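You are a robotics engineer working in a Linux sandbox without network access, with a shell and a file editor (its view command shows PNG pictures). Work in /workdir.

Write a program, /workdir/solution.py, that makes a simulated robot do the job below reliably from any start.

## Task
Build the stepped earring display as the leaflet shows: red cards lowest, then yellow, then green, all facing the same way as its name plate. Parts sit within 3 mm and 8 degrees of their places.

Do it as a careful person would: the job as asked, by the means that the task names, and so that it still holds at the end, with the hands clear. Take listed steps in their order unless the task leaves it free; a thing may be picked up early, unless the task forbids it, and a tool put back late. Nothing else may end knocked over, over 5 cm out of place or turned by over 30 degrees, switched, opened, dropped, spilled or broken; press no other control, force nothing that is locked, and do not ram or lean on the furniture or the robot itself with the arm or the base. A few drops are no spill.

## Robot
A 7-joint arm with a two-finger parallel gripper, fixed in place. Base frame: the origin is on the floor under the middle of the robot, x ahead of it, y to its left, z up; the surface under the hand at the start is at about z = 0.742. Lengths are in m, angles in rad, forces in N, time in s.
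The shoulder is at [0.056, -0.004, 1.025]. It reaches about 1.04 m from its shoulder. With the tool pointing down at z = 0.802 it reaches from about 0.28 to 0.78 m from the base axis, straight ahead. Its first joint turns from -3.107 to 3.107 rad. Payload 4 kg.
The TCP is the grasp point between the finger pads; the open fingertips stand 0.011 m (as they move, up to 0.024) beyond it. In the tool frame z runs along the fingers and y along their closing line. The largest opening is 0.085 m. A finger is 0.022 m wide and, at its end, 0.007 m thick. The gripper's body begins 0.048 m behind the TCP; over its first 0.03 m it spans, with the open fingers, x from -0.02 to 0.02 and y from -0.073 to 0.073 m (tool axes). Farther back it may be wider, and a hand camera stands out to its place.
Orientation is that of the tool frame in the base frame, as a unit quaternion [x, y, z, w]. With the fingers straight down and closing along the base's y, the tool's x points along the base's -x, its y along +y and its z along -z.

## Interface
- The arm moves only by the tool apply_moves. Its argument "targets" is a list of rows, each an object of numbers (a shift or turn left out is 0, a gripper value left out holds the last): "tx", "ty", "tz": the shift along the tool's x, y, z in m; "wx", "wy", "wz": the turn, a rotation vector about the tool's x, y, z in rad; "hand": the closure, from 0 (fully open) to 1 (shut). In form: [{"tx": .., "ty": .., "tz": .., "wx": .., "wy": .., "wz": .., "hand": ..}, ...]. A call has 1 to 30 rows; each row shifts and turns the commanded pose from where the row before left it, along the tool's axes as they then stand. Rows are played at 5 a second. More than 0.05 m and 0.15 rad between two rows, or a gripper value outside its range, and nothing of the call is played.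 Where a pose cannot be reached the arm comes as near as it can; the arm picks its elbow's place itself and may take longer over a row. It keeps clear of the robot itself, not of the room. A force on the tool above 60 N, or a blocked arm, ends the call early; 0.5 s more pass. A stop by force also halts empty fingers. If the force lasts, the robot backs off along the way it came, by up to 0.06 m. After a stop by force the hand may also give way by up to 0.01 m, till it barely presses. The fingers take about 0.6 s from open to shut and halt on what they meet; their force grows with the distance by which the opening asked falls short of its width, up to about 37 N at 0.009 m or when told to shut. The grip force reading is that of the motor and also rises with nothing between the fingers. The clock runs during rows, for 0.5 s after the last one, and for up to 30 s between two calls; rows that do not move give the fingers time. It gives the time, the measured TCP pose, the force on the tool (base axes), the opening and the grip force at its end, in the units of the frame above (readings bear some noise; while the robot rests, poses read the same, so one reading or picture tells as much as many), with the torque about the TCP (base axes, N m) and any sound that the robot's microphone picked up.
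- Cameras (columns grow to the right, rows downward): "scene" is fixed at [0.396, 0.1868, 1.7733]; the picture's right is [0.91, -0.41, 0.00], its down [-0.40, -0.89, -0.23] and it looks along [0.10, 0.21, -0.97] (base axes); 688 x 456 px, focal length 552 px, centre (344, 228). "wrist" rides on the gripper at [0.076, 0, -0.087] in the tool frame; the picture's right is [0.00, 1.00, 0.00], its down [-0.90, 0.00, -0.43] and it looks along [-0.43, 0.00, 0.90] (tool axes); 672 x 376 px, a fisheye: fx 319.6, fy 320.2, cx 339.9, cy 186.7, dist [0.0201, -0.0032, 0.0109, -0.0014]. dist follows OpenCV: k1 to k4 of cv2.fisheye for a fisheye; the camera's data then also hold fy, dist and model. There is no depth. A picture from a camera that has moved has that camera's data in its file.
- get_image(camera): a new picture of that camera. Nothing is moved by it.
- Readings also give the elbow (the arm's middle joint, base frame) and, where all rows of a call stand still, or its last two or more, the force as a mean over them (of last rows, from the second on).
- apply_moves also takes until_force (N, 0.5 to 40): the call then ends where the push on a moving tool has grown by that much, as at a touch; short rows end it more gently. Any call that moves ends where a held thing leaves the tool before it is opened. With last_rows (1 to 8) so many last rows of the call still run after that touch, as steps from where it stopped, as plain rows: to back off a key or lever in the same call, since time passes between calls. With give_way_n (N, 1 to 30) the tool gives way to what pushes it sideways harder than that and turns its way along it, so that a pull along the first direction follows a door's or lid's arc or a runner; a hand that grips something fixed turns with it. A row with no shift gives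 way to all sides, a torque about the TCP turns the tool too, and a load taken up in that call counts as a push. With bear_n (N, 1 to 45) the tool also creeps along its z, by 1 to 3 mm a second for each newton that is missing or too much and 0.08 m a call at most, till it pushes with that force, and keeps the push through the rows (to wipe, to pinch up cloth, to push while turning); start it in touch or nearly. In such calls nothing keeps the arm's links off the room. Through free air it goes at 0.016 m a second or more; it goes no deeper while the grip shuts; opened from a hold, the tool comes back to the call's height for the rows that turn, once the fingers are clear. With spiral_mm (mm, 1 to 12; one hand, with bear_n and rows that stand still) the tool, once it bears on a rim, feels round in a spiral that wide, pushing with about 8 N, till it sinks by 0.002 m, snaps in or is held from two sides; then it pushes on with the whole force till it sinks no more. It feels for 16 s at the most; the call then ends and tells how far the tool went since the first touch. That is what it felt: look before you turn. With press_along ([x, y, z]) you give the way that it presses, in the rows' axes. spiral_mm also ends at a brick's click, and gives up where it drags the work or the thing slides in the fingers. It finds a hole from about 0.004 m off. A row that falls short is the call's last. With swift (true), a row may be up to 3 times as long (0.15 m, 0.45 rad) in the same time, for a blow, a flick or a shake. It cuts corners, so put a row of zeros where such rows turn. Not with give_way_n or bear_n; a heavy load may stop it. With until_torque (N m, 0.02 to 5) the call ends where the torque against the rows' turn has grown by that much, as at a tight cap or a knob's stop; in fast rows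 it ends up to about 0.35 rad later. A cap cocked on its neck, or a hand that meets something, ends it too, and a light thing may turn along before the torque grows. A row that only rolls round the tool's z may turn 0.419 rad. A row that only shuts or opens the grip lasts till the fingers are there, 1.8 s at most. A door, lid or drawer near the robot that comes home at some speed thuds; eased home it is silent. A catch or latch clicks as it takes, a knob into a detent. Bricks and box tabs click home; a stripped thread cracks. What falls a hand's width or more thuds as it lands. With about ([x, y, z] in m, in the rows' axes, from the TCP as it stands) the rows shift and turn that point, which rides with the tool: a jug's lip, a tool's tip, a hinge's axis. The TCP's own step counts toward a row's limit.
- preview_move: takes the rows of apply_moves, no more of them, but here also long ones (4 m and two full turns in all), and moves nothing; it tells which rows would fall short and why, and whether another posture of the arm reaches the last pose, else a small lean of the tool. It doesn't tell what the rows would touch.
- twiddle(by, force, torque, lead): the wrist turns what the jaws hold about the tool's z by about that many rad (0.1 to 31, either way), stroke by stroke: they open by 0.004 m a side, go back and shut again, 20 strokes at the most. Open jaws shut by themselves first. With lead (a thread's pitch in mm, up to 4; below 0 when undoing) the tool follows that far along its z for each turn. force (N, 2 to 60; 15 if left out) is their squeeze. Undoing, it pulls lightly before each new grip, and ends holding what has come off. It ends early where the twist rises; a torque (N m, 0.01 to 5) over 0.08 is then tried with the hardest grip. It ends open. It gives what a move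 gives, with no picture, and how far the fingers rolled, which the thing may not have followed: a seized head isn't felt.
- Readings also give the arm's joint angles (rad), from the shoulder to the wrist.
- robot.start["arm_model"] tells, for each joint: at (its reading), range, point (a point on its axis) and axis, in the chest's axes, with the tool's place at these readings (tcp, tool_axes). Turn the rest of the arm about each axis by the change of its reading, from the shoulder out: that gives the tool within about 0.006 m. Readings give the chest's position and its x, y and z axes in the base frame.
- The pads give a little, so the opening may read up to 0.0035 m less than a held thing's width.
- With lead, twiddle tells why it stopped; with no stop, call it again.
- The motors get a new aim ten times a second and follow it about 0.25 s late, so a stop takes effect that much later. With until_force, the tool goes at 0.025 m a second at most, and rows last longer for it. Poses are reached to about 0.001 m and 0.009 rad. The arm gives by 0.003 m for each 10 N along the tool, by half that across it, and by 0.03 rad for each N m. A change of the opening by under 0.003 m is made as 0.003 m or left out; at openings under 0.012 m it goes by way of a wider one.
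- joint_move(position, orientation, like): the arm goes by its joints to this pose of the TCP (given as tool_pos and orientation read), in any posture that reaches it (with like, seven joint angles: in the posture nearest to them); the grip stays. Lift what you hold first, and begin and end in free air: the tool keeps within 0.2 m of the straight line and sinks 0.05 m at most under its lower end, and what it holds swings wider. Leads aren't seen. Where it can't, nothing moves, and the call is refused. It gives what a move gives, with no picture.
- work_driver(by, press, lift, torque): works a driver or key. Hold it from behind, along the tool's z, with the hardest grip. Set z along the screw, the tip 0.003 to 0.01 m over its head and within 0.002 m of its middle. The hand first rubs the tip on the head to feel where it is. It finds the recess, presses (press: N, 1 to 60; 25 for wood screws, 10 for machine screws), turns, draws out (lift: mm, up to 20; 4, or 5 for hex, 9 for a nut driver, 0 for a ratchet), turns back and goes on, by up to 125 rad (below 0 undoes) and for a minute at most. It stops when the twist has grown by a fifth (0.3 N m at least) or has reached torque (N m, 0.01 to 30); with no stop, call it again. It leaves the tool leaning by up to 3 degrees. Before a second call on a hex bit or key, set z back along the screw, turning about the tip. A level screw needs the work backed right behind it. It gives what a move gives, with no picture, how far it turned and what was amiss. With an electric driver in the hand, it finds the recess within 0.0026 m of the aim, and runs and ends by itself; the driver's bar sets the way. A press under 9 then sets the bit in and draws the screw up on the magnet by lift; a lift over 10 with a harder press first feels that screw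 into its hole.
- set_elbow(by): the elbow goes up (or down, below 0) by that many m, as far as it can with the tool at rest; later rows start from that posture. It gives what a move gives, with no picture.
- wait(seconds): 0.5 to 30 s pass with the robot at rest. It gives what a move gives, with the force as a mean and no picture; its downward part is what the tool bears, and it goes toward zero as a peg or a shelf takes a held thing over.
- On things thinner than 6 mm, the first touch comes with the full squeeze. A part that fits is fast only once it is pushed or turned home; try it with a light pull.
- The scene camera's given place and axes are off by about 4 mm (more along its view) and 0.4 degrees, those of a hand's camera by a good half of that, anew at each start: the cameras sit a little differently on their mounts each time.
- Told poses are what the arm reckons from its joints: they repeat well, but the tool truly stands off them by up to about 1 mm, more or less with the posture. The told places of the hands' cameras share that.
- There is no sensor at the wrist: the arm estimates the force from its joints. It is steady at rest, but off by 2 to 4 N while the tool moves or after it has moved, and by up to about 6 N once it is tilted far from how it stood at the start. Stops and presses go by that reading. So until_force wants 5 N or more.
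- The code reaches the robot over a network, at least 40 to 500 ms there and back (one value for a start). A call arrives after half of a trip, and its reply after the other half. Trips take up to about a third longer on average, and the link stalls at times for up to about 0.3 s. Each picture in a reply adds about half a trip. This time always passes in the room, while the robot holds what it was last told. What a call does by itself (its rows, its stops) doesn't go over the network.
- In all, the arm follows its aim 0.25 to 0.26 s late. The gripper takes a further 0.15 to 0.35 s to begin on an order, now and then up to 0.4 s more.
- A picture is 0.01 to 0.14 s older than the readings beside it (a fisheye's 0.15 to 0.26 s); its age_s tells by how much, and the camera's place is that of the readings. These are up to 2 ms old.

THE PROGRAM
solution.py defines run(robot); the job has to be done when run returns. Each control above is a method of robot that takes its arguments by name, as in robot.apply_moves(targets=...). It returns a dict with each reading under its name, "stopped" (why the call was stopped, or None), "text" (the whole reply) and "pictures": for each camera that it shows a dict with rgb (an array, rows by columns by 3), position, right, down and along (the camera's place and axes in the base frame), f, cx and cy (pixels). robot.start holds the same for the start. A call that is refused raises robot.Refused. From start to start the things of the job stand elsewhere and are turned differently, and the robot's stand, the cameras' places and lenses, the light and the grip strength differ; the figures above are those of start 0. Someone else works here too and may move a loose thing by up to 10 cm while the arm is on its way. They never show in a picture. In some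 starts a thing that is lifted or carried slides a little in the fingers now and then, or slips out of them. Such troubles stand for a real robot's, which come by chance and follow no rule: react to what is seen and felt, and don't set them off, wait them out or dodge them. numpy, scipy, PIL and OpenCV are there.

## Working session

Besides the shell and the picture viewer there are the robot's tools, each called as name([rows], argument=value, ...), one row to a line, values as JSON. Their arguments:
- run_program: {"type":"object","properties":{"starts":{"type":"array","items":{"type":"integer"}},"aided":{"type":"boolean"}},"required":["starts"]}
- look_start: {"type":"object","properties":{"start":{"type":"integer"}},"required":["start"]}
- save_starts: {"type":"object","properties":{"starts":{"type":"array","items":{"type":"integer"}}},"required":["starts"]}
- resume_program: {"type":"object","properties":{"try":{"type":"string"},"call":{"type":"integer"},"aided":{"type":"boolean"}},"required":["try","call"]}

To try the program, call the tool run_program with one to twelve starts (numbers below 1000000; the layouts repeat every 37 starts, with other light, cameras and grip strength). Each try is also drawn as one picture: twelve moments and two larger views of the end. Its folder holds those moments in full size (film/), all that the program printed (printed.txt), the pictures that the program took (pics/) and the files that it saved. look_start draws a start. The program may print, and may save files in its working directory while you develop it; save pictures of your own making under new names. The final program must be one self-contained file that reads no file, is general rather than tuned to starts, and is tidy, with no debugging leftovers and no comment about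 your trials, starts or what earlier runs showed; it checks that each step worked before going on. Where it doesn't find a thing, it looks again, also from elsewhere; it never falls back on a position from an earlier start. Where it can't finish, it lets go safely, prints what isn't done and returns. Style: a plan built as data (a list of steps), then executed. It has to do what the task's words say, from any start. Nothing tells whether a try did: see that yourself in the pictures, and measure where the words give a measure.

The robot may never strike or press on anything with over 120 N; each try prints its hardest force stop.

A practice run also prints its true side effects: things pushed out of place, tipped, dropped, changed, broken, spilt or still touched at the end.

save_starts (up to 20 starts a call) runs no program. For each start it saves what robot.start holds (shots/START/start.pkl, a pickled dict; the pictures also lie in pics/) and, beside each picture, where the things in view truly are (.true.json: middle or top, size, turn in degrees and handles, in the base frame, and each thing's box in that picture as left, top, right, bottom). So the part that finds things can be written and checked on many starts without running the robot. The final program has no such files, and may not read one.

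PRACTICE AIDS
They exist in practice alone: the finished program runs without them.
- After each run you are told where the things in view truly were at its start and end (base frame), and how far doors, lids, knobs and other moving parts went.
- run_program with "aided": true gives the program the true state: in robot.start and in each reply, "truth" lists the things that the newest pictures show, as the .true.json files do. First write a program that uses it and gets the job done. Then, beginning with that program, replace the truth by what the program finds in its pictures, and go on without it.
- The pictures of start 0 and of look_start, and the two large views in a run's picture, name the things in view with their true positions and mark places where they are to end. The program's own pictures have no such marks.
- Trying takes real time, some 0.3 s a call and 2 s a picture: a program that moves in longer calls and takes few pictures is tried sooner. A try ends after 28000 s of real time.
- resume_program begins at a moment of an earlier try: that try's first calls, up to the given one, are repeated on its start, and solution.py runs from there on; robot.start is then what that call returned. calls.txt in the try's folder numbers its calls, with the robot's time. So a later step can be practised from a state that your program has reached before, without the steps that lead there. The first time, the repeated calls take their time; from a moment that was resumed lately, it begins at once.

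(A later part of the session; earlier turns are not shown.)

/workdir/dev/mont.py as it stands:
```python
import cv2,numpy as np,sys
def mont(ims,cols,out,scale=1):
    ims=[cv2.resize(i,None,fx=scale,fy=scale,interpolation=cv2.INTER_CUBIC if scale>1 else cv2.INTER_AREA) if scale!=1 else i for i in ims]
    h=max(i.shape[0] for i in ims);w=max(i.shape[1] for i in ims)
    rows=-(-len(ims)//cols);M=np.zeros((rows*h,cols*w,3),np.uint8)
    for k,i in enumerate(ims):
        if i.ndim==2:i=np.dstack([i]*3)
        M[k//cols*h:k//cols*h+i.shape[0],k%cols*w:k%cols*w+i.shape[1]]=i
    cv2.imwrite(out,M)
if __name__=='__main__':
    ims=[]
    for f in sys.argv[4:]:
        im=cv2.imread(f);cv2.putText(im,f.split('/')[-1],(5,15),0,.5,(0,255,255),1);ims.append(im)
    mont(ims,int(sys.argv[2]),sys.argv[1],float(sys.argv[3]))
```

```bash
cd /workdir && cat src/40_search.py src/50_arm.py
```

```text
# ---------------------------------------------------------------- searching

CELL = 0.002


def spots(xs, ys):
    return np.array(list(itertools.product(xs, ys)), float)


def ring(radius):
    return circle(np.zeros(3), radius, 0.01)[:, :2]


def probes(family):
    """What a standing part looks like from above: rows of surface, height, places and weight."""
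    if family == "base":
        xs, ys = np.linspace(-0.118, 0.118, 12), np.linspace(-0.073, 0.073, 8)
        around = np.vstack([spots(xs, (-0.09, 0.09)), spots((-0.135, 0.135), ys)])
        within = np.vstack([spots(xs, ys[[0, 3, 4, -1]]), spots(xs[[0, -1]], ys)])
        return [("walnut", BOARD, within, 0.6), ("walnut", BOARD, around, -0.6),
                ("glint", BOARD + 0.011, spots((-PIN_X, PIN_X), (-ROW_PITCH, 0, ROW_PITCH)), 0.6),
                ("glint", BOARD + 0.011, within, -0.6)]
    if family == "rail":
        xs = [-PIN_X, PIN_X, *(k * SLOT_PITCH + d for k in (-1, 0, 1) for d in np.linspace(-0.019, 0.019, 4))]
        return [("groove", BOARD, spots(xs, [0]), 1.2), ("groove", BOARD, spots(xs, (-0.009, 0.009)), -0.7),
                ("groove", BOARD, spots((-0.093, -0.031, 0.031, 0.093), [0]), -0.5),
                ("wood", BOARD, spots(xs, (-0.008, 0.008)), 0.2)]
    if family == "post":
        return [("yellow", height, ring(radius), weight)
                for height in (0.008, 0.024) for radius, weight in ((0.005, 0.5), (0.024, -0.5))]
    top, xs = SLOT_FLOOR + CARD_HEIGHT, np.linspace(-0.02, 0.02, 9)
    return [("ridge", top, spots(xs, [0]), 1.3), ("ridge", top, spots(xs, (-0.006, 0.006)), -1.0),
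            ("ridge", top, spots((-0.028, 0.028), [0]), -0.3)]


class Chart:
    """Pictures laid over one another on level planes above a square of the table."""

    def __init__(self, views, middle, half):
        self.views, self.corner = views, middle - [half, half, 0]
        ticks = np.arange(0, 2 * half, CELL)
        self.grid = self.corner + np.stack([*np.meshgrid(ticks, ticks), np.zeros((len(ticks),) * 2)], -1)
        self.layers = {}

    def places(self, view, height):
        """Where each cell lies in a picture, and whether it shows there."""
        points = self.grid + height * UP
        coarse = points[::3, ::3]
        seen = view.sees(coarse.reshape(-1, 3)).reshape(coarse.shape[:2])
        return view.project(points), seen.repeat(3, 0).repeat(3, 1)[:len(points), :len(points)]

    def layer(self, surface, height):
        if (surface, height) not in self.layers:
            total, count = 0, 0.3
            for view in self.views:
                pixels, seen = self.places(view, height)
                total, count = total + seen * sample(view.paint[surface], pixels), count + seen
            self.layers[surface, height] = cv2.GaussianBlur((total / count).astype(np.float32), (0, 0), 0.8)
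        return self.layers[surface, height]

    def guesses(self, family, count):
        """The likeliest poses of a standing part of this family, the best first."""
        turns = {"post": 1, "card": 24}.get(family, 90)
        best, best_angle = np.full(self.grid.shape[:2], -np.inf), np.zeros(self.grid.shape[:2])
        rows = probes(family)
        half = int(max(np.linalg.norm(row[2], axis=1).max() for row in rows) / CELL) + 2
        for angle in np.arange(turns) * np.pi / turns:
            kernels = {}
            for surface, height, places, weight in rows:
                kernel = kernels.setdefault((surface, height), np.zeros((2 * half + 1,) * 2, np.float32))
                cells = np.rint(places @ turn(z=angle)[:2, :2].T / CELL).astype(int) + half
                np.add.at(kernel, (cells[:, 1], cells[:, 0]), weight / len(places))
            score = sum(cv2.filter2D(self.layer(*key), -1, kernel, borderType=cv2.BORDER_CONSTANT)
                        for key, kernel in kernels.items())
            best_angle[score > best] = angle
            best = np.maximum(best, score)
        peaks = np.argwhere((best == ndimage.maximum_filter(best, 11)) & (best > 0.1))
        peaks = sorted(map(tuple, peaks), key=lambda cell: -best[cell])[:count]
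        self.debug = [best[cell] for cell in peaks]  # DEBUG
        return [pose(self.grid[cell], (0, 0, best_angle[cell])) for cell in peaks]

    def search(self, family, count, known):
        """The parts of a family, other than the known ones, that the pictures bear out."""
        found = []
        for guess in self.guesses(family, count):
            if family == "card":
                part = Part("red card", raised(guess, SLOT_FLOOR), slotted=True)
                fit(self.views, [[part]], SLIDING, known, radius=4)
                found.append(max((Part(f"{colour} card", part.pose @ turn(z=angle), slotted=True)
                                  for colour in COLOURS for angle in (0, np.pi)),
                                 key=lambda card: colouring(self.views, card, known)))
            else:
                for kind in (kind for kind in SHAPES if SHAPES[kind].family == family):
                    found.append(Part(kind, guess))
                    fit(self.views, [found[-1:]], SLIDING, known, radius=4)
        kept = []
        for part in sorted(found, key=lambda part: -agreement(self.views, [part], known)):
            if all(other.gap([part.middle]) > 0.005 for other in known + kept) and is_there(self.views, part, known):
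                kept.append(part)
        return kept


class Tabletop:
    """Where the table ends, and where things stand on it that are not parts of the display."""

    def __init__(self, chart, known):
        self.corner, self.spots = chart.corner, chart.grid[::8, ::8].reshape(-1, 3)
        bare = np.zeros(chart.grid.shape[:2], bool)
        for view in chart.views:
            pixels, seen = chart.places(view, 0)
            bare |= seen & (sample(view.paint["table"], pixels) > 0.4)
        labels = ndimage.label(ndimage.binary_opening(bare, iterations=2))[0]
        top = self.filled(np.argwhere(labels == np.bincount(labels.ravel(), minlength=2)[1:].argmax() + 1), bare.shape)
        covered = top & ~bare
        for part in known:
            covered &= ~self.filled((apply(part.pose, skin(part.kind)) - self.corner)[:, 1::-1] / CELL, bare.shape)
        covered = ndimage.binary_opening(covered, iterations=7)
        self.from_things = ndimage.distance_transform_edt(~covered) - ndimage.distance_transform_edt(covered)
        self.from_edge = ndimage.distance_transform_edt(top)

    @staticmethod
    def filled(cells, shape):
        mask = np.zeros(shape, np.uint8)
        if len(cells):
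            cv2.fillConvexPoly(mask, cv2.convexHull(cells[:, ::-1].astype(np.int32)), 1)
        return mask > 0

    def read(self, field, points):
        cells = (np.asarray(points) - self.corner)[:, 1::-1] / CELL
        return CELL * ndimage.map_coordinates(field, cells.T, order=1, mode="nearest")

    def room(self, points):
        """How far points lie from the other things; below 0 over them."""
        return self.read(self.from_things, points)

    def inland(self, points):
        return self.read(self.from_edge, points)


def colouring(views, part, others):
    """How far a part has its own colour in the pictures, up to 1."""
    def share(surface, *axes):
        points = apply(part.pose, list(itertools.product(*axes)))
        votes = [sample(view.paint[surface], view.project(points)[None])[0, view.sees(points, set(others) - {part})]
                 for view in views]
        return float(np.concatenate([[0], *votes]).mean())

    if part.shape.family == "post":
        return share("yellow", [0], [0], np.linspace(0.1, 0.9, 9) * part.shape.height)
    if part.shape.family != "card":
        return share("wood", np.linspace(-0.09, 0.09, 9), (-0.008, 0.008), [BOARD])
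    colour = part.kind.split()[0]
    views = [view for view in views if unit(part.middle - view.eye) @ part.pose[:3, 1] > 0.2]
    return (share(colour, np.linspace(-0.019, 0.019, 9), [0], CARD_HEIGHT - np.array([0.004, 0.008, 0.013]))
            - share(colour, (-0.018, 0, 0.018), [0], (0.022, 0.029, 0.036)))


def is_there(views, part, others):
    """Whether both outline and colour speak for a part."""
    least = {"base": 0.4, "rail": 0.68, "post": 0.48, "card": 0.42}[part.shape.family]
    return agreement(views, [part], others) > least and colouring(views, part, others) > 0.4


def plate_contrast(views, base):
    """How much paler the middle of the base's front is than its ends, beside the name plate."""
    ratios = []
    for view in views:
        if unit(base.middle - 0.08 * base.pose[:3, 1] - view.eye) @ base.pose[:3, 1] > 0.15:
            xs = np.linspace(-0.122, 0.122, 62)
            points = apply(base.pose, [(x, -0.08, BOARD / 2) for x in xs])
            seen, green = view.sees(points), sample(view.rgb, view.project(points)[None])[0, :, 1] + 5
            plate, ends = green[seen & (np.abs(xs) < 0.09)], green[seen & (np.abs(xs) > 0.108)]
            if len(plate) > 15 and len(ends) > 2:
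                ratios.append(np.percentile(plate, 60) / np.median(ends))
    return float(np.median(ratios)) if ratios else 0.0


# ---------------------------------------------------------------- the arm

def tool_pose(point, camera_side, lean=(0, 0, 0)):
    """Fingers down with the camera toward the heading camera_side, then turned by lean."""
    return moved(pose(point, (0, 0, camera_side)) @ turn(x=np.pi), spin=lean)


class Arm:
    """Moves the tool to poses given in the robot's frame."""

    def __init__(self, robot):
        self.robot, self.reading = robot, robot.start
        self.aim = self.tool
        model = robot.start["arm_model"]
        joints = np.array(model["point"])
        self.shoulder = np.array([*joints[0, :2], joints[1, 2]]) + robot.start["chest position"]
        self.upper, self.fore, self.hand = np.linalg.norm(np.diff([*joints[1::2], model["tcp"]], axis=0), axis=1)
        self.span = self.upper + self.fore - 0.007

    @property
    def tool(self):
        return pose(self.reading["tool_pos"], Rotation.from_quat(self.reading["orientation"]).as_matrix())

    @property
    def opening(self):
        return self.reading["opening"]

    def bearing(self, point):
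        return float(np.arctan2(point[1] - self.shoulder[1], point[0] - self.shoulder[0]))

    def outward(self, point):
        return unit((point - self.shoulder) * [1, 1, 0])

    def wrist(self, T):
        """The wrist's centre as seen from the shoulder."""
        return T[:3, 3] - self.hand * T[:3, 2] - self.shoulder

    def posture(self, T):
        """The joint angles for a tool pose with the elbow up, or None where it is out of reach."""
        wrist = self.wrist(T)
        length = np.linalg.norm(wrist)
        if not 0.26 < length <= self.span:
            return None
        side = unit(np.cross(UP, wrist))
        lift = np.arccos((self.upper ** 2 + length ** 2 - self.fore ** 2) / (2 * self.upper * length))
        upper = np.cos(lift) * unit(wrist) + np.sin(lift) * np.cross(unit(wrist), side)
        fore = unit(wrist - self.upper * upper)
        hinge = unit(np.cross(fore, T[:3, 2]))
        return np.array([np.arctan2(wrist[1], wrist[0]), np.arctan2(np.cross(UP, upper) @ side, upper[2]), 0,
                         np.arccos(upper @ fore), np.arctan2(np.cross(hinge, side) @ fore, hinge @ side),
                         np.arccos(fore @ T[:3, 2]), np.arctan2(-hinge @ T[:3, 0], -hinge @ T[:3, 1]) * -1])

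    def strain(self, T):
        """0 for an easy pose, more near the arm's limits, infinite beyond them."""
        q = self.posture(T)
        if q is None or q[1] < 0.2 or abs(q[4]) > 1.5 or not 0.25 < q[5] < 2.0 or abs(q[6]) > 2.8:
            return np.inf
        return 4 * max(0.0, 0.5 - q[3]) + 4 * max(0.0, 0.6 - q[5]) + 2 * max(0.0, abs(q[6]) - 2.3)

    def within_reach(self, T):
        """The pose, shifted toward or away from the robot where the arm would be stretched or folded."""
        wrist = self.wrist(T)
        elbow = self.upper * np.array([np.sin(0.22), np.cos(0.22)])
        nearest = elbow[0] + np.sqrt(max(self.fore ** 2 - (elbow[1] - wrist[2]) ** 2, 0.03))
        farthest = np.sqrt(max((self.span - 0.0005) ** 2 - wrist[2] ** 2, 0.2))
        radius = np.hypot(*wrist[:2])
        return moved(T, (np.clip(radius, nearest, farthest) - radius) * unit(wrist * [1, 1, 0]))

    def arc(self, start, goal):
        """Poses from start to goal round the robot, rolling the way that the wrist allows."""
        def polar(T):
            bearing = self.bearing(T[:3, 3])
            lean = unit(np.cross(-UP, T[:3, 2])) * np.arccos(np.clip(-T[2, 2], -1, 1))
            roll = wrap(heading(moved(T, spin=-lean)) - bearing)
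            radius = np.hypot(*(T[:2, 3] - self.shoulder[:2]))
            return np.array([bearing, radius, T[2, 3], roll, *apply(turn(z=-bearing), lean)])

        a, b = polar(start), polar(goal)
        count = int(max(distance(start, goal) / 0.03, np.abs(b - a).max() / 0.11)) + 1
        path = []
        for bearing, radius, z, roll, *lean in np.linspace(a, b, count + 1)[1:]:
            around = pose((*self.shoulder[:2], 0), (0, 0, bearing))
            path.append(around @ tool_pose((radius, 0, z), roll, lean))
        return path

    def follow(self, path, step=0.04, rest=0, opening=None, touch=None):
        """Plays a list of poses. Tells whether it ended at a touch."""
        rows, at = [], self.aim
        for goal in path:
            by, spin = difference(goal, at)
            count = int(max(np.linalg.norm(by) / step, np.linalg.norm(spin) / 0.145)) + 1
            for _ in range(count):
                values = np.concatenate([by @ at[:3, :3], spin @ at[:3, :3]]) / count
                rows.append(dict(zip(("tx", "ty", "tz", "wx", "wy", "wz"), map(float, values))))
                at = moved(at, by / count, spin / count)
        rows += [{"tx": 0.0} for _ in range(rest)]
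        if opening is not None:
            rows[0]["hand"] = float(np.clip(1 - opening / WIDEST, 0, 1))
        options = {} if touch is None else {"until_force": touch}
        for first in range(0, len(rows), 30):
            self.reading = self.robot.apply_moves(targets=rows[first:first + 30], **options)
            if self.reading["stopped"]:
                self.aim = self.tool
                print("STOP", self.reading["stopped"][8:50])  # DEBUG
                if "left the tool" in self.reading["stopped"]:
                    raise Dropped("the part has slipped out of the fingers")
                if touch is None:
                    raise Trouble(f"the arm was stopped ({self.reading['stopped']})")
                return True
        miss, twist = difference(self.tool, at)
        if np.linalg.norm(miss) > 0.008 or np.linalg.norm(twist) > 0.05:
            self.aim = self.tool
            raise Trouble("the arm fell short of its goal")
        self.aim = moved(at, miss / 2, twist * (np.linalg.norm(twist) > 0.012))
        return False

    def go(self, goal, **how):
        return self.follow([goal], **how)

    def shift_by(self, by, **how):
        return self.go(moved(self.aim, by), **how)

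    def set_opening(self, opening):
        self.follow([], rest=3, opening=opening)

    def unfold(self, goal):
        """Goes to a pose in free air by the joints, ending with the elbow up."""
        self.reading = self.robot.joint_move(
            position=goal[:3, 3].tolist(), orientation=Rotation.from_matrix(goal[:3, :3]).as_quat().tolist(),
            like=self.posture(goal).tolist())
        self.aim = self.tool
```

```bash
cd /workdir && cat src/60_bench.py src/70_grasp.py
```

```text
# ---------------------------------------------------------------- looking round

TABLE = 0.742             # about; the true height is measured

# Camera place, point looked at and roll of the hand. Places are counted from the base on the
# table: to the right, away from the robot and up.
GLANCE = (((-0.1, -0.05, 0.37), (-0.12, 0, 0), 0.8), ((0, 0, 0.37), (0, 0, 0), 0.0),
          ((0.1, -0.05, 0.37), (0.12, 0, 0), -0.8))
PLATE_SIGHTS = ((((0, -0.05, 0.36), (0, 0, 0), 0.0), ((0, 0.17, 0.3), (0, 0.13, 0), 0.0), ((0, -0.05, 0.36), (0, 0, 0), 0.0)),
                (((0.06, -0.27, 0.27), (0, -0.08, 0), -1.6), ((-0.06, -0.27, 0.27), (0, -0.08, 0), 1.6)))
OVERVIEW = (((0.26, -0.32, 0.28), (0.24, -0.10, 0), -2.2), ((0.25, -0.08, 0.36), (0.27, -0.06, 0), -1.2),
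            ((0.12, -0.10, 0.33), (0.02, -0.08, 0), -1.6), ((0.00, 0.00, 0.36), (0.00, -0.08, 0), 0.0),
            ((-0.12, -0.10, 0.33), (-0.02, -0.08, 0), 1.6), ((-0.25, -0.14, 0.34), (-0.27, -0.08, 0), 1.2),
            ((-0.30, -0.40, 0.27), (-0.26, -0.14, 0), 1.9), ((-0.12, -0.30, 0.26), (-0.14, -0.10, 0), 2.4))


class Bench:
    """What stands on the table, and the looking that keeps this up to date."""

    def __init__(self, robot):
        self.robot, self.arm = robot, Arm(robot)
        self.mount = np.eye(4)
        self.camera = inverse(self.arm.tool) @ View(robot.start["pictures"]["wrist"], self.mount).told
        self.table = TABLE
        self.built, self.loose = [], []     # the display so far, its base first; the other parts
        self.top = None
        self.held = None                    # the part in the fingers, in the tool's frame

    def snap(self):
        picture = self.robot.get_image(camera="wrist")["pictures"]["wrist"]
        held = self.held and Part(self.held.kind, self.arm.tool @ self.held.pose)
        return View(picture, self.mount, self.arm.tool, self.arm.opening, held)

    def frame_at(self, point):
        """Axes on the table under a point: x to the robot's right, y away from it."""
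        return pose((*point[:2], self.table), (0, 0, self.arm.bearing(point) - np.pi / 2))

    def viewpoint(self, eye, target, roll):
        """A tool pose in reach that shows target, clear of the fingers, from about eye."""
        for ease in np.linspace(0, 1, 21):
            sight = unit(target - eye)
            lean = unit(np.cross(-UP, sight)) * np.arccos(-sight[2])
            T = tool_pose(eye, self.arm.bearing(eye) + roll * (1 - ease / 2), lean)
            T = T @ turn(y=0.25) @ shift(*-self.camera[:3, 3])
            if self.arm.strain(T) < 1:
                return T
            eye = eye + 0.02 * self.arm.outward(eye) * np.sign(0.55 - np.linalg.norm(self.arm.wrist(T)))
        raise Trouble("a place cannot be looked at")

    def look(self, frame, sights):
        """Pictures from high above the table, one for each row of eye, target and roll."""
        views = []
        for eye, target, roll in sights:
            goal = self.viewpoint(apply(frame, eye), apply(frame, target), roll)
            self.arm.follow([self.arm.within_reach(T) for T in self.arm.arc(self.arm.aim, goal)], rest=2)
            views.append(self.snap())
        return views

    @property
    def base(self):
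        return self.built[0]

    def others(self, *parts):
        return [part for part in self.built + self.loose if part not in parts]

    def find_base(self):
        """Looks for the base, first where the scene camera points and then to both sides."""
        scene = self.robot.start["pictures"]["scene"]
        eye, along = np.array(scene["position"]), np.array(scene["along"])
        ahead = 0.55 * self.arm.outward(eye + along * (TABLE - eye[2]) / along[2])
        frames = [self.frame_at(self.arm.shoulder + apply(turn(z=swing), ahead)) for swing in (0, -0.7, 0.7, -1.4)]
        self.arm.unfold(self.viewpoint(*apply(frames[0], GLANCE[0][:2]), GLANCE[0][2]))
        for frame in frames:
            views = self.look(frame, GLANCE)
            for guess in Chart(views, frame[:3, 3], 0.4).guesses("base", 2):
                base = Part("base", guess)
                fit(views, [[base]], FLOATING, radius=8, calibrate=True)
                if is_there(views, base, []):
                    return base, views
                for view in views:
                    view.pose = view.told
        raise Trouble("the base is not found")

    def survey(self):
        """Finds every part, and with them the table's height and how the camera sits on the hand."""
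        base, views = self.find_base()
        self.mount, self.table = inverse(views[0].told) @ views[0].pose, base.pose[2, 3]
        frame = self.frame_at(base.middle)
        views += self.look(frame, OVERVIEW)
        fit(views, [[base]], FLOATING, calibrate=True)
        self.built, self.table = [base], base.pose[2, 3]
        self.loose = self.chart(views).search("rail", 6, self.built)
        fit(views, [[part] for part in self.others()], FLOATING, radius=2, calibrate=True)
        self.mount, self.table = inverse(views[0].told) @ views[0].pose, base.pose[2, 3]
        self.take_stock(views)
        self.face_base(views)

    def take_stock(self, views):
        chart = self.chart(views)
        self.loose = []
        for family, count in (("rail", 6), ("post", 10), ("card", 18)):
            self.loose += chart.search(family, count, self.others())
        self.top = Tabletop(chart, self.others())

    def find_display(self, views):
        """Finds the display again, also where it has been moved."""
        here = self.base.pose
        chart = Chart(views, here[:3, 3], 0.3)
        for guess in itertools.chain([here], (guess for _ in [0] for guess in chart.guesses("base", 5))):
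            carry(self.built, guess @ turn(z=np.pi * (guess[:3, 0] @ here[:3, 0] < 0)))
            fit(views, [self.built], LEVEL, radius=8)
            if agreement(views, self.built) > 0.45:
                return
        carry(self.built, here)
        raise Trouble("the display is not found")

    def look_again(self):
        views = self.look(self.frame_at(self.base.middle), OVERVIEW)
        self.find_display(views)
        self.take_stock(views)
        return views

    def chart(self, views):
        return Chart(views, apply(self.frame_at(self.base.middle), (0, -0.08, 0)), 0.5)

    def face_base(self, views):
        """Turns the base's frame so that its front is the side with the name plate."""
        for sights in ((), *PLATE_SIGHTS):
            views = views + self.look(self.frame_at(self.base.middle), sights)
            sides = [Part("base", self.base.pose @ turn(z=angle)) for angle in (0, np.pi)]
            contrast = [plate_contrast(views, side) for side in sides]
            print("plate", contrast)  # DEBUG
            if max(contrast) > 1.35:
                self.base.pose = sides[np.argmax(contrast)].pose
                return
        raise Trouble("the name plate is not found")


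# ---------------------------------------------------------------- choosing a grasp

# pick, put: the tool's poses; origin, seat: the part's poses that go with them
Grasp = namedtuple("Grasp", "cost opening pick origin put seat")
Option = namedtuple("Option", "cost tool frame opening")

# sides: turns about z that the hand may take; symmetry: how many of them leave the part the same;
# offsets: grip places along x; spare: how much wider than the part the jaws may come down
Handling = namedtuple("Handling", "sides symmetry offsets spare")
HANDLING = {"post": Handling(1, 24, (0,), (0.022, 0.01)),
            "rail": Handling(1, 2, (0, -0.025, 0.025, -0.05, 0.05), (0.016, 0.009, 0.005)),
            "card": Handling(2, 1, (0,), (0.026,))}


def holds(shape):
    """Ways to hold a part: the tool's pose in the part's frame, and how awkward that is."""
    handling = HANDLING[shape.family]
    lowest = {"post": max(0.006, shape.height - 0.03), "rail": 0.0035, "card": shape.height - 0.015}[shape.family]
    for side, offset, pitch in itertools.product(range(handling.sides), handling.offsets, np.linspace(-0.72, 0.72, 13)):
        height = lowest + 0.008 * np.cos(pitch) + 0.011 * abs(np.sin(pitch))
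        hold = tool_pose((offset, 0, height), side * np.pi) @ turn(y=pitch) @ shift(z=0.008 - fingertip(shape.width))
        yield hold, abs(pitch) + 2 * pitch ** 2 + 16 * abs(offset)


def crowding(bench, tool, opening, others):
    """0 where the hand stands well clear of the other parts, 3 and more where it touches one."""
    points = apply(tool, hand_skin(opening))
    points = points[points[:, 2] < max(bench.table + 0.16, tool[2, 3])]
    gap = min((part.gap(points) for part in others if part.gap([tool[:3, 3]]) < 0.16), default=1.0)
    return 3 * ramp(gap, 0.012, 0) ** 2 + 2000 * max(0.0, 0.001 - gap)


def intrusion(bench, tool, opening):
    """0 where the hand keeps away from the things that are not of this job."""
    points = apply(tool, hand_skin(opening))
    room = bench.top.room(points) + 0.07 * (points[:, 2] > bench.table + 0.125)
    return 60 * max(0.0, 0.015 - room.min())


def best_option(bench, shape, frame, hold, spares, others):
    """The easiest way to have the hand at a part in this pose, leaning the part where the arm is short."""
    options = [Option(np.inf, None, None, None)]
    count = HANDLING[shape.family].symmetry
    for turned in (frame @ turn(z=2 * np.pi * k / count) for k in range(count)):
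        toward_robot = np.sign(turned[:3, 1] @ bench.arm.outward(frame[:3, 3]))
        for lean in np.arange(0, 0.01 if shape.family == "post" else 0.26, 0.0125):
            leaning = turned @ shift(z=shape.depth / 2) @ turn(x=toward_robot * lean) @ shift(z=-shape.depth / 2)
            tool = leaning @ hold
            cost = max(bench.arm.strain(tool), bench.arm.strain(leaning @ shift(z=0.02) @ hold)) + 40 * lean
            if cost < np.inf:
                for rank, spare in enumerate(spares):
                    opening = shape.width + spare
                    extra = 0.4 * rank + crowding(bench, tool, opening, others)
                    if shape.family != "card":
                        extra += intrusion(bench, tool, opening)
                    options.append(Option(cost + extra, tool, leaning, opening))
                    if extra < 0.4 * (rank + 1):
                        break
                break
    return min(options, key=lambda option: option.cost)


def plan_grasp(bench, part, seat):
    """The hold that is easiest both where the part stands and at its seat."""
    best, others = Grasp(np.inf, *[None] * 5), bench.others(part)
    for hold, cost in sorted(holds(part.shape), key=lambda pair: pair[1]):
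        if cost >= best.cost:
            break
        pick = best_option(bench, part.shape, part.pose, hold, HANDLING[part.shape.family].spare, others)
        if cost + pick.cost < best.cost:
            put = best_option(bench, part.shape, seat, hold, (LET_GO,), others)
            if cost + pick.cost + put.cost < best.cost:
                best = Grasp(cost + pick.cost + put.cost, pick.opening, pick.tool, pick.frame, put.tool, put.frame)
    return best


LET_GO = 0.014
```

```bash
cd /workdir && cat src/80_builder.py src/90_plan.py dev/trace.py dev/off.py build.sh
```

```text
# ---------------------------------------------------------------- handling

TRAVEL = 0.165            # the empty hand crosses the table at this height
TOUCH = 8.0               # N
ATTEMPTS = 5


def mm(values):  # DEBUG
    return np.round(np.asarray(values) * 1000, 1)  # DEBUG


def rel(T, S):  # DEBUG
    return mm(np.concatenate(difference(inverse(S) @ T, np.eye(4))))  # DEBUG


class Builder:
    """Carries out the steps of the plan."""

    def __init__(self, robot):
        self.bench = Bench(robot)
        self.arm = self.bench.arm

    def survey(self):
        self.bench.survey()
        print("mount", rel(self.bench.mount, np.eye(4)), "table %.4f" % self.bench.table, len(self.bench.loose))  # DEBUG

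    # moving about

    def headroom(self, tool):
        """How far the tool has to rise from a pose to pass over things; a load is kept low."""
        bench = self.bench
        points = apply(tool, hand_skin(0.0))
        if not bench.held:
            return bench.table + TRAVEL - points[:, 2].min()
        points = np.vstack([points[::7], apply(tool @ bench.held.pose, skin(bench.held.kind))])
        floor = bench.table + np.where(bench.top.room(points) < 0.01, 0.08, 0.02)
        for part in bench.others():
            top = apply(part.pose, skin(part.kind))[:, 2].max()
            level = np.column_stack([points[:, :2], np.full(len(points), part.middle[2])])
            near = part.shape.solids[0].gap(apply(inverse(part.pose), level)) < 0.045
            floor[near] = np.maximum(floor[near], top)
        return float((floor + 0.018 - points[:, 2]).max())

    def climb(self, tool):
        rise = max(0.0, self.headroom(tool))
        return [raised(tool, height) for height in np.linspace(0, rise, int(rise / 0.035) + 2)]

    def travel(self, goal, **how):
        """Goes up, across and down to goal, or as near to it as the arm reaches."""
        arm = self.arm
        across = [arm.aim, *arm.arc(arm.aim, goal)]
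        heights = np.array([T[2, 3] + max(0.0, self.headroom(T)) for T in across])
        heights = np.minimum(np.maximum.accumulate(heights), np.maximum.accumulate(heights[::-1])[::-1])
        across = [raised(T, z - T[2, 3]) for T, z in zip(across, ndimage.maximum_filter1d(heights, 3))]
        up, down = ([raised(T, height) for height in np.arange(0, high[2, 3] - T[2, 3] - 0.001, 0.035)]
                    for T, high in ((arm.aim, across[0]), (goal, across[-1])))
        over, down = ([arm.within_reach(T) for T in path] for path in (up[1:] + across, down[::-1]))
        if not (self.bench.held and down):
            arm.follow(over + down, rest=2, **how)
        elif arm.follow(over, **how) or arm.follow(down, step=0.01, rest=2, touch=12.0):
            raise Trouble("the part has met something on its way down")

    def high_view(self, tool, target, **how):
        """A picture of a target from travelling height, with the tool turned as given."""
        over = pose(target, tool[:3, :3]) @ shift(x=-0.055, z=-0.09)
        self.travel(over @ shift(z=max(0.0, self.headroom(over)) / over[2, 2]), **how)
        return self.bench.snap()

    def close_view(self, tool, **how):
        self.travel(tool, **how)
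        return self.bench.snap()

    # the display

    def seat(self, kind, place):
        """The pose in which a part sits at its place, going by the parts that bear it."""
        base, family = self.bench.base, SHAPES[kind].family
        nominal = base.pose @ shift(*place)
        row = [part for part in self.bench.built[1:] if abs(apply(inverse(nominal), part.middle)[1]) < 0.01]
        bearers = [part for part in row if part.shape.family == {"rail": "post", "card": "rail"}.get(family)]
        if not bearers:
            return nominal
        if family == "rail":
            ends = [post.middle for post in bearers]
        else:
            ends = apply(bearers[0].pose, [(-PIN_X, 0, 0), (PIN_X, 0, 0)])
        left, right = sorted(apply(inverse(base.pose), ends), key=lambda end: end[0])
        line_of_row = pose((*(left + right)[:2] / 2, place[2]), (0, 0, np.arctan2(*(right - left)[1::-1])))
        return base.pose @ line_of_row @ shift(x=place[0])

    def follow_display(self, views):
        """Measures where the display stands now."""
        bench = self.bench
        before = bench.base.pose
        fit(views, [bench.built], LEVEL, bench.loose)
        print("  display", rel(bench.base.pose, before), "%.2f" % agreement(views, bench.built, bench.loose))  # DEBUG
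        if agreement(views[-1:], bench.built, bench.loose) < 0.35:
            carry(bench.built, before)
            raise Trouble("the display is not where it was")

    def follow_part(self, views, part, freedom):
        """Measures where a loose part stands now."""
        others = self.bench.others(part)
        before = part.pose  # DEBUG
        fit(views, [[part]], freedom, others)
        print("  part", views[-1].index, rel(part.pose, before), "%.2f" % agreement(views[-1:], [part], others))  # DEBUG
        if agreement(views[-1:], [part], others) < 0.3:
            raise Trouble(f"the {part.kind} is not where it was")

    def follow_held(self, view):
        """Measures how the part lies in the fingers, down which it may have slid."""
        held, part = self.bench.held, view.held
        if self.arm.opening < 0.0004:
            raise Dropped(f"the {held.kind} has slipped out of the fingers")
        slides = np.arange(0, 0.016 if held.shape.family == "card" else 0.035, 0.0007)
        scores = [likeness(view, Part(part.kind, raised(part.pose, -slide))) for slide in slides]
        before = part.pose  # DEBUG
        print("  slide", mm(slides[np.argmax(scores)]), "%.2f %.2f" % (scores[0], max(scores)), end="")  # DEBUG
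        if max(scores) > max(1.4 * scores[0], 0.35):
            part.pose = raised(part.pose, -slides[np.argmax(scores)])
        fit([view], [[part]], IN_HAND, radius=3)
        print("  held", view.index, rel(part.pose, before), "%.2f" % agreement([view], [part]), mm(self.arm.opening))  # DEBUG
        held.pose = inverse(view.tool) @ part.pose

    # taking a part

    def take(self, part, grasp):
        bench, arm = self.bench, self.arm
        shape, hold = part.shape, inverse(grasp.origin) @ grasp.pick
        stance = inverse(part.pose) @ grasp.origin
        print(" take cost %.1f pitch %.0f" % (grasp.cost, np.degrees(np.arcsin(hold[2, 0]))))  # DEBUG
        views = [self.high_view(grasp.pick, part.middle, opening=0.06)]
        self.follow_part(views, part, SLIDING)
        above = skin(part.kind)[:, 2].max() + 0.012 - apply(hold, hand_skin(0.0))[:, 2].min()
        views.append(self.close_view(part.pose @ stance @ shift(z=above) @ hold))
        self.follow_part(views, part, LEVEL)
        origin = part.pose @ stance
        arm.follow([arm.within_reach(origin @ shift(z=above) @ hold)], rest=2, opening=grasp.opening)
        if arm.follow([origin @ shift(z=0.02) @ hold, origin @ hold], step=0.005, touch=TOUCH):
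            raise Trouble(f"the fingers have met something beside the {part.kind}")
        arm.set_opening(0)
        print("  shut", mm(arm.opening), arm.reading["ft_force"])  # DEBUG
        if abs(arm.opening - shape.width) > 0.004:
            arm.set_opening(grasp.opening)
            raise Trouble(f"the fingers have missed the {part.kind}")
        bench.held = Part(part.kind, pose(apply(inverse(arm.tool), origin[:3, 3]) * [1, 0, 1], hold[:3, :3].T))
        bench.loose.remove(part)
        arm.shift_by(0.02 * origin[:3, 2], step=0.005, rest=2)
        self.follow_held(bench.snap())

    def let_go(self):
        arm = self.arm
        axis = (arm.tool @ self.bench.held.pose)[:3, 2]
        axis = axis if axis[2] > 0.95 else UP
        self.bench.held = None
        arm.set_opening(arm.opening + LET_GO)
        arm.follow([arm.within_reach(moved(arm.aim, height * axis)) for height in (0.02, 0.05)], step=0.01, rest=2)

    # seating it

    def put(self, kind, place):
        bench, arm, held = self.bench, self.arm, self.bench.held
        seat, depth = self.seat(kind, place), held.shape.depth
        option = best_option(bench, held.shape, seat, inverse(held.pose), (LET_GO,), bench.others())
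        if option.tool is None:
            raise Trouble(f"the seat of the {kind} is out of reach")
        stance = inverse(seat) @ option.frame

        def tool_at(height):
            return self.seat(kind, place) @ stance @ shift(z=height) @ inverse(held.pose)

        views = [self.high_view(option.tool, seat[:3, 3])]
        self.follow_held(views[-1])
        self.follow_display(views)
        views.append(self.close_view(tool_at(depth + 0.01)))
        for _ in range(4):
            self.follow_held(views[-1])
            self.follow_display(views[-1:])
            seat = self.seat(kind, place) @ stance
            print("  off", rel(views[-1].held.pose, seat))  # DEBUG
            home = pose(arm.tool[:3, 3] + seat[:3, 3] - views[-1].held.pose[:3, 3], arm.aim[:3, :3])
            axis = seat[:3, 2]
            arm.follow([moved(home, height * axis) for height in (depth + 0.005, -0.006)], step=0.002, touch=TOUCH)
            print("  down", rel(arm.tool @ held.pose, seat), arm.reading["ft_force"], arm.reading["moment"])  # DEBUG
            arm.follow([moved(home, -0.012 * axis)], step=0.002, touch=16)  # DEBUG
            print("  push", rel(arm.tool @ held.pose, seat), arm.reading["ft_force"])  # DEBUG
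            self.follow_held(bench.snap())
            if apply(inverse(seat), (arm.tool @ held.pose)[:3, 3])[2] < 0.003:
                self.let_go()
                return
            arm.go(arm.within_reach(tool_at(depth + 0.01)), step=0.005, rest=2)
            views.append(bench.snap())
        raise Trouble(f"the {kind} does not go into its seat")

    def confirm(self, kind, place, views):
        """Whether a part of this kind sits at its place; if so it joins the display."""
        bench = self.bench
        part = Part(kind, self.seat(kind, place), slotted=SHAPES[kind].family == "card")
        fit(views, [[*bench.built, part]], LEVEL, bench.loose)
        fit(views, [[part]], FREE if part.slotted else SLIDING, bench.others(), radius=2)
        nominal = bench.base.pose @ shift(*place)
        print(" PLACED", views[-1].index, rel(part.pose @ shift(z=part.shape.height / 2), nominal @ shift(z=part.shape.height / 2)), "%.2f" % agreement(views, [part], bench.others()))  # DEBUG
        if agreement(views, [part], bench.others()) < 0.35:
            return False
        bench.built.append(part)
        return True

    def fit_part(self, kind, place):
        bench = self.bench
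        print(kind, place, self.arm.reading["t"])  # DEBUG
        for attempt in range(ATTEMPTS):
            try:
                if attempt:
                    self.arm.follow([self.arm.within_reach(raised(self.arm.aim, height)) for height in
                                     np.linspace(0, bench.table + 0.24 - self.arm.aim[2, 3], 8)])
                    if self.confirm(kind, place, bench.look_again()):
                        return
                if not bench.held:
                    seat = self.seat(kind, place)
                    plans = [(part, plan_grasp(bench, part, seat)) for part in bench.loose if part.kind == kind]
                    if not plans:
                        break
                    self.take(*min(plans, key=lambda plan: plan[1].cost))
                self.put(kind, place)
                views = [bench.snap(), self.high_view(self.arm.aim, self.seat(kind, place)[:3, 3], opening=0.06)]
                if self.confirm(kind, place, views):
                    return
            except Dropped as trouble:
                print(trouble)
                bench.held = None
            except Trouble as trouble:
                print(trouble)
        raise Trouble("FAILED")


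# ---------------------------------------------------------------- the plan

Step = namedtuple("Step", "name action arguments")


def fitting(kind, where, x, row, z):
    """The step that fits one part; rows are counted from the name plate: 0, 1, 2."""
    return Step(f"fit the {where} {kind}", Builder.fit_part, (kind, (x, (row - 1) * ROW_PITCH, BOARD + z)))


PLAN = [
    Step("find the parts", Builder.survey, ()),
    *[fitting(kind, where, x, row, 0)
      for kind, row in (("tall post", 2), ("short post", 1))
      for where, x in (("left", -PIN_X), ("right", PIN_X))],
    *[fitting("rail", where, 0, row, row * RISE)
      for row, where in enumerate(("front", "middle", "back"))],
    *[fitting(kind, where, x, row, row * RISE + SLOT_FLOOR)
      for kind, row in (("green card", 2), ("yellow card", 1), ("red card", 0))
      for where, x in (("left", -SLOT_PITCH), ("middle", 0), ("right", SLOT_PITCH))],
]


def run(robot):
    builder = Builder(robot)
    for step in PLAN:
        step.action(builder, *step.arguments)

import pickle as _pickle, sys as _sys, time as _time, traceback as _tb
_LOG=[]
np.set_printoptions(precision=2,suppress=True,linewidth=200)
def _dump(parts): return [(p.kind,p.pose.copy(),p.slotted) for p in parts]
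_snap=Bench.snap
def _snap2(self):
    v=_snap(self)
    tag='/'.join(f.name for f in _tb.extract_stack()[-5:-1] if f.name[0] not in '<_')
    v.index=len(_LOG)
    _LOG.append(dict(tag=tag,tool=v.tool,opening=v.opening,mount=self.mount.copy(),held=self.held and (self.held.kind,self.held.pose.copy()),built=_dump(self.built),loose=_dump(self.loose),t=self.arm.reading['t'],eye=v.told[:3,3].copy(),table=self.table))
    return v
Bench.snap=_snap2
_run=run
class _Spy:
    def __init__(s,r): s.r=r;s.start=r.start;s.Refused=r.Refused;s.n=0;s.f=open('moves.txt','w');s.log=[]
    def __getattr__(s,name):
        def call(**k):
            s.n+=1
            out=getattr(s.r,name)(**k)
            if 'tool_pos' in out:
                s.log.append((s.n,name,k,{a:b for a,b in out.items() if a!='pictures'}))
                print(s.n,name,len(k.get('targets',())),'t',out['t'],np.array(out['tool_pos'])*1000,'q',np.array(out['joint angles']),'F',out['ft_force'],'op',out['opening'],out['stopped'] or '',file=s.f,flush=True)
            elif 'truth' in out: s.log.append((s.n,name,k,{'truth':out['truth']}))
            return out
        return call
def run(robot):
    t0=_time.process_time()
    spy=_Spy(robot);_pickle.dump(robot.start,open('start.pkl','wb'));_out=_sys.stdout;_sys.stdout=open('out.txt','w',buffering=1)
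    try: _run(spy)
    except Exception: print(''.join(_tb.format_exc().splitlines(True)[-7:]),spy.log[-1][3].get('text'))
    finally:
        _pickle.dump(spy.log,open('calls.pkl','wb'))
        _pickle.dump(_LOG,open('log.pkl','wb'))
        _sys.stdout=_out
        print('cpu %.0f pics %d'%(_time.process_time()-t0,len(_LOG)))
import sys,glob,json,pickle,time
sys.path.insert(0,'/workdir/dev')
from mont import mont
for f in sorted(glob.glob('/workdir/src/*.py')): exec(compile(open(f).read(),f,'exec'))
np.set_printoptions(precision=2,suppress=True,linewidth=200)
NAMES={'display base':'base','card rail':'rail'}
def truth(start):
    T={}
    for c in('scene','wrist'):
        for t in json.load(open(f'/workdir/shots/{start}/pics/000_{c}.true.json'))['things']: T[(t['name'],tuple(t['centre']))]=t
    return [Part(NAMES.get(t['name'],t['name'].replace(' earring','')),pose((*t['centre'][:2],t['foot_top_z'][0]),(0,0,np.radians(t['yaw']))),'card' in t['name'][-4:]) for t in T.values()]
def toolof(r): return pose(r["tool_pos"], Rotation.from_quat(r["orientation"]).as_matrix())
def draw(v,parts,scale=1,crop=None):
    im=cv2.resize(v.rgb[:,:,::-1].astype(np.uint8),None,fx=scale,fy=scale,interpolation=cv2.INTER_CUBIC)
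    for p in parts:
        for x,y in (outline(v,[p],parts).pixels+.5)*scale-.5: im[int(round(y)),int(round(x))]=(255,0,255)
    if crop: im=im[int(crop[1]*scale):int(crop[3]*scale),int(crop[0]*scale):int(crop[2]*scale)]
    return im
import os
def undump(L): return [Part(*x) for x in L]
def load(run):
    """views of a traced run"""
    d=glob.glob(f'/workdir/runs/{run}')[-1];log=pickle.load(open(d+'/log.pkl','rb'))
    files=sorted(glob.glob(d+'/pics/*_wrist.json'),key=lambda f:int(os.path.basename(f).split('_')[0]))[1:]
    def get(i,mount=None):
        e=log[i];j=json.load(open(files[i]));j=j.get('camera',j) if isinstance(j.get('camera'),dict) else j
        j['rgb']=cv2.imread(files[i][:-4]+'png')[:,:,::-1]
        v=View(j,e['mount'] if mount is None else mount,e['tool'],e['opening'],e['held'] and Part(e['held'][0],e['tool']@e['held'][1]))
        assert np.linalg.norm(v.told[:3,3]-e['eye'])<3e-4
        v.index=i
        return v
    return log,get
class Replay:
    """plays back the replies of a traced run"""
    class Refused(Exception): pass
    def __init__(s,run):
        d=glob.glob(f'/workdir/runs/{run}')[-1]
        s.calls=[c for c in pickle.load(open(d+'/calls.pkl','rb')) if c[1]!='get_image']
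        s.files=sorted(glob.glob(d+'/pics/*.json'),key=lambda f:int(os.path.basename(f).split('_')[0]))[2:]
        s.start=pickle.load(open(d+'/start.pkl','rb')) if os.path.exists(d+'/start.pkl') else pickle.load(open(f"/workdir/shots/{d.split('start')[-1]}/start.pkl",'rb'))
    def get_image(s,camera):
        f=s.files.pop(0);j=json.load(open(f));j['rgb']=cv2.imread(f[:-4]+'png')[:,:,::-1]
        return {'pictures':{camera:j}}
    def __getattr__(s,name): return lambda **k: s.calls.pop(0)[3]
_count=itertools.count();_snap=Bench.snap
def _snap2(self):
    v=_snap(self);v.index=next(_count);return v
Bench.snap=_snap2
#!/bin/sh
cd /workdir && cat src/*.py dev/trace.py > solution.py && python -c "import solution" && rm -rf __pycache__
```

```bash
cd /workdir && ls runs runs/014_start15 && grep -n -A400 "^green card" runs/014_start15/out.txt | grep -v "slide\|STOP\|display \|part \|shut" | cut -c1-130 | head -150
```

```text
runs:
003_start0
004_start0
005_start0
006_start1
006_start11
006_start12
006_start14
006_start16
006_start2
006_start9
007_start1
007_start11
007_start12
007_start14
007_start15
007_start20
007_start4
007_start9
008_start9
009_start9
010_start9
011_start9
012_start14
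013_start12
014_start15

runs/014_start15:
calls.pkl
calls.txt
film
film.png
log.pkl
moves.txt
out.txt
pics
printed.txt
solution.py
start.pkl
150:green card (-0.062, 0.055, 0.081) 550.4
151- take cost 0.0 pitch -0
160-  off [ 0.1 -0.8 21.8 -2.2 -7.2 -4.6]
162-  down [-0.2  0.3 -0.3 -2.9 -5.3 -4.6] [1.0, -1.0, 0.1] [0.15, 0.12, 0.05]
163-the arm fell short of its goal
164-the arm fell short of its goal
165- PLACED 109 [   1.1    4.9  -12.7  -96.   -18.6 -143.8] -0.10
170-  off [ 0.1  0.3 19.8  3.3  3.2 -5.6]
171-  down [ 0.4  0.1 -4.4  4.1  1.4 -5.6] [0.4, 0.6, 1.7] [0.0, 0.16, 0.06]
172-  push [ 0.3  0.6 -4.5  7.4 -1.6 -5.6] [-1.2, -0.7, 10.9]
174- PLACED 114 [ -2.3  -0.8  -0.1 -19.4  82.7  11.1] 0.54
175:green card (0, 0.055, 0.081) 648.7
176- take cost 0.0 pitch -0
185-  off [-0.5  0.8 20.6  5.5  4.7 -5.4]
187-  down [-0.1  0.9 -0.1  5.5  4.7 -5.4] [0.1, 0.3, 1.2] [-0.04, 0.09, 0.01]
188-the arm fell short of its goal
189-the arm fell short of its goal
190- PLACED 127 [  1.8  -1.6   1.4 -17.4 -22.    8.3] 0.15
195-  off [ 0.7 -0.6 21.3  2.3 -4.8  4.9]
197-  down [ 0.5  1.2 11.6  2.3 -4.8  4.9] [-0.1, 2.0, -0.4] [-0.21, 0.13, 0.08]
199-  push [-0.8  0.3  0.5  0.1  0.8  4.9] [0.5, -0.7, -0.4]
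201- PLACED 132 [  0.8  -0.3   1.2 -12.3 -32.9   3.2] 0.55
202:green card (0.062, 0.055, 0.081) 751.1
203- take cost 0.0 pitch -0
212-  off [ 0.4 -1.1 20.1 -3.5  0.6 -2. ]
214-  down [ 0.1  0.1  1.7 -3.5  0.6 -2. ] [1.5, -0.4, 0.2] [0.16, 0.31, 0.08]
216-  push [ 0.2  1.1  1.7  1.   0.1 -2. ] [1.7, -0.3, -0.3]
218- PLACED 140 [-1.2 -0.1 -0.4  0.9 37.6 -4.5] 0.89
219-yellow card (-0.062, 0.0, 0.051000000000000004) 786.6
220- take cost 0.1 pitch 0
229-  off [ 0.6 -0.7 20.7 -6.   0.6  1.9]
231-  down [ 0.3  0.8 13.2 -6.   0.6  1.9] [0.1, 0.8, 1.0] [-0.08, 0.07, -0.06]
233-  push [ 0.5  1.6 13.2 -1.1  4.6  1.9] [-0.3, 1.1, -0.7]
237-  off [-0.4 -1.7 20.8 -4.8 -5.  -4.8]
239-  down [-0.3  0.5 13.2 -2.5  0.2 -4.8] [0.6, 0.7, 1.1] [-0.16, 0.1, -0.08]
241-  push [-0.5  1.1 13.2  2.7 -2.1  5.9] [0.3, 1.0, 1.2]
245-  off [ 0.4 -0.6 20.3 -1.5 -1.1 -4.2]
247-  down [ 0.3 -0.  12.9 -1.5 -1.1 -4.2] [-0.3, 0.2, 0.6] [-0.04, -0.03, 0.08]
249-  push [ 0.4  0.4 12.4  3.7 -3.4 -2.3] [-0.6, 0.5, 0.5]
253-  off [ 0.1 -1.3 20.9 -7.   1.   3.1]
255-  down [-0.5  0.1 13.1 -9.6  2.1  3.2] [-0.2, 1.3, -1.0] [-0.07, -0.04, 0.06]
257-  push [-0.2  0.6 13.   1.9  0.1  5.7] [-0.7, 0.1, -0.5]
259-the yellow card does not go into its seat
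260- PLACED 161 [-0.4  0.5  1.1 -2.5  4.7 -8.4] 0.20
265-  off [ 0.9  0.4 20.  -1.  -2.6 -0.4]
267-  down [-0.1  0.7 12.8  2.4  5.2 -1.1] [-0.4, 0.0, -0.5] [0.14, -0.05, -0.05]
269-  push [ 1.1  1.1 12.5  1.6 -3.7  1.5] [0.3, -0.5, -0.6]
273-  off [-0.8 -0.6 20.6  0.5 -3.5  0.3]
275-  down [ 0.2  0.4 12.8 -2.1 -2.3  0.3] [-0.2, 0.3, 0.8] [0.04, 0.03, 0.12]
277-  push [-1.   0.8 12.5  4.4  8.7  2.2] [-0.4, -0.4, -0.7]
281-  off [ 0.9 -1.  20.5 -8.7 -4.9  2.2]
283-  down [ 0.1 -0.6 12.7 -8.7 -4.9  2.2] [0.6, 0.1, -0.2] [-0.02, 0.26, 0.02]
285-  push [-0.1  1.1 12.6  1.7  1.3  2.2] [0.2, -0.4, -0.3]
289-  off [-0.5 -1.  21.2 -0.1 -1.1  1.5]
291-  down [-0.3  0.7 12.7  2.9  2.2 -0.4] [-0.3, 1.3, -0.3] [-0.16, -0.02, 0.08]
293-  push [ 0.4  1.  12.8  1.8 -0.4  1.5] [0.3, 1.2, -0.8]
295-the yellow card does not go into its seat
296- PLACED 179 [ -0.7   0.    1.1 -18.  -10.   -0.9] 0.18
301-  off [ 1.   0.  20.7 -5.3 -0.9 -0.3]
303-  down [ 0.5  0.5 12.5 -5.3 -0.9 -0.3] [0.7, 0.4, -0.3] [-0.03, 0.01, 0.06]
305-  push [ 0.3  0.8  2.1 -1.3 -5.8 -0.3] [1.5, -1.6, 1.7]
307- PLACED 184 [-1.3 -0.  -0.3 -3.2 10.2  9.7] 0.73
308-yellow card (0, 0.0, 0.051000000000000004) 996.9
309- take cost 0.2 pitch 0
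318-  off [-1.   0.  19.7 -4.5  6.9  5.1]
320-  down [ 0.3  0.9 10.5 -4.5  6.9  5.1] [-0.4, 0.5, 0.7] [-0.03, -0.09, 0.09]
322-  push [ 0.3  1.9 10.4  7.   4.9  7. ] [0.1, 0.9, 0.1]
326-  off [-0.2 -0.9 20.4 -2.   2.9  0.3]
328-  down [-0.3 -0.3  9.6 -2.4 -1.6  0.3] [-0.9, -0.1, 0.3] [0.06, -0.08, 0.02]
329-the arm fell short of its goal
330-the arm fell short of its goal
331- PLACED 199 [ 1.2 -0.1  1.3 -2.9 17.4  3.7] 0.12
336-  off [-0.2 -0.3 20.9 -2.5  2.2 -2.6]
338-  down [-0.1  0.6 11.1 -2.5  2.2 -2.6] [0.6, 0.0, 0.2] [0.12, 0.12, 0.08]
340-  push [ 0.1  1.   0.5  7.5  3.9 -0.8] [0.2, 1.3, -0.1]
342- PLACED 204 [  1.3   0.6   1.5   4.4 -15.7  -0. ] 0.80
343-yellow card (0.062, 0.0, 0.051000000000000004) 1106.8
344- take cost 0.0 pitch -0
353-  off [ 0.8  0.3 21.9 -4.  -6.7  6.5]
355-  down [ 0.1  0.2  0.3 -5.8 -7.4  6.5] [0.5, 1.2, 1.0] [-0.11, 0.16, 0.07]
357-  push [-0.2  1.7  0.5  1.4  1.8  2.1] [-0.4, 1.7, 0.4]
359- PLACED 212 [-0.3  0.3  0.8  2.4 -3.1  3.9] 0.76
360-red card (-0.062, -0.055, 0.021) 1143.1
361- take cost 0.0 pitch 0
370-  off [ 0.7  0.4 20.1 -0.6 -0.2 -2.5]
371-  down [-0.   0.5 -1.3  0.2 -2.  -0.6] [-1.4, -0.8, 7.4] [-0.13, 0.16, 0.11]
372-the arm fell short of its goal
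373-the arm fell short of its goal
374- PLACED 225 [ -0.7  -0.6   3.8 -15.7   1.8 -19.2] 0.09
379-  off [ 0.3 -0.1 21.5  1.  -0.2  4.4]
381-  down [-0.4  0.8  9.2  1.  -0.2  4.4] [1.7, 0.5, -0.7] [-0.08, 0.21, 0.04]
383-  push [-0.3  0.8  9.2  1.  -0.2  4.4] [0.6, 0.1, -1.4]
387-  off [-0.4 -1.3 20.3 -1.2 -1.7 -4.8]
388-  down [-0.2  0.3 -1.8  0.7 -1.  -4.8] [-1.2, -1.9, 6.3] [0.09, 0.15, 0.07]
389-the arm fell short of its goal
390-the arm fell short of its goal
391- PLACED 237 [ -0.7  -0.5   3.4 -15.9 -14.3 -23.8] 0.10
396-  off [-0.1 -0.2 21.  -2.   1.4  4.2]
398-  down [-0.2  0.8  8.9 -2.   1.4  4.2] [0.9, 0.3, 0.5] [-0.05, 0.08, -0.01]
400-  push [-0.2  1.3  8.9  2.4  1.   4.2] [1.6, 0.3, -0.3]
404-  off [-0.7 -0.5 21.1  1.7 -1.7  1.9]
406-  down [ 0.1 -0.3 -1.5  1.   0.1  1.9] [-0.3, 1.2, 0.3] [-0.2, -0.01, 0.05]
408-  push [-0.1  0.2 -1.3  1.   0.1 -4.4] [0.1, 0.6, -0.1]
410- PLACED 244 [  0.6  -0.3  -0.2  -1.2   4.3 -11.4] 0.89
411-red card (0, -0.055, 0.021) 1333.1
412- take cost 0.2 pitch -0
421-  off [ -0.8  -1.3  20.4 -10.2   0.1   0.6]
423-  down [-0.   1.1  9.3 -7.6 -1.   0.6] [1.7, 0.1, -0.5] [-0.02, 0.18, 0.08]
425-  push [ 0.   1.   9.3 -9.5 -1.7  0.6] [1.0, -0.6, -0.6]
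429-  off [ 0.1 -1.1 21.2 -2.6  4.   7.8]
431-  down [-0.3  0.2 -1.4 -2.3 -2.3  7.8] [0.4, 0.6, 0.7] [-0.03, 0.03, 0.0]
433-  push [-0.2  0.5 -1.5  6.6 -3.2  7.8] [0.2, 0.9, -0.1]
435- PLACED 254 [  2.5   0.1  -0.8   2.3 -47.8   1.3] 0.81
436-red card (0.062, -0.055, 0.021) 1381.9
437- take cost 0.1 pitch -0
446-  off [-0.1  0.4 20.6  0.6 -4.4 -4.3]
448-  down [-0.1 -0.5  0.1  0.6 -4.4 -1.7] [0.4, -0.1, -0.5] [-0.05, 0.11, 0.02]
450-  push [-0.5  0.7 -0.2  1.5  4.5  0.1] [-0.8, -0.5, 0.4]
452- PLACED 262 [  0.9  -0.1   1.6   5.6 -36.9  -7.1] 0.63
```

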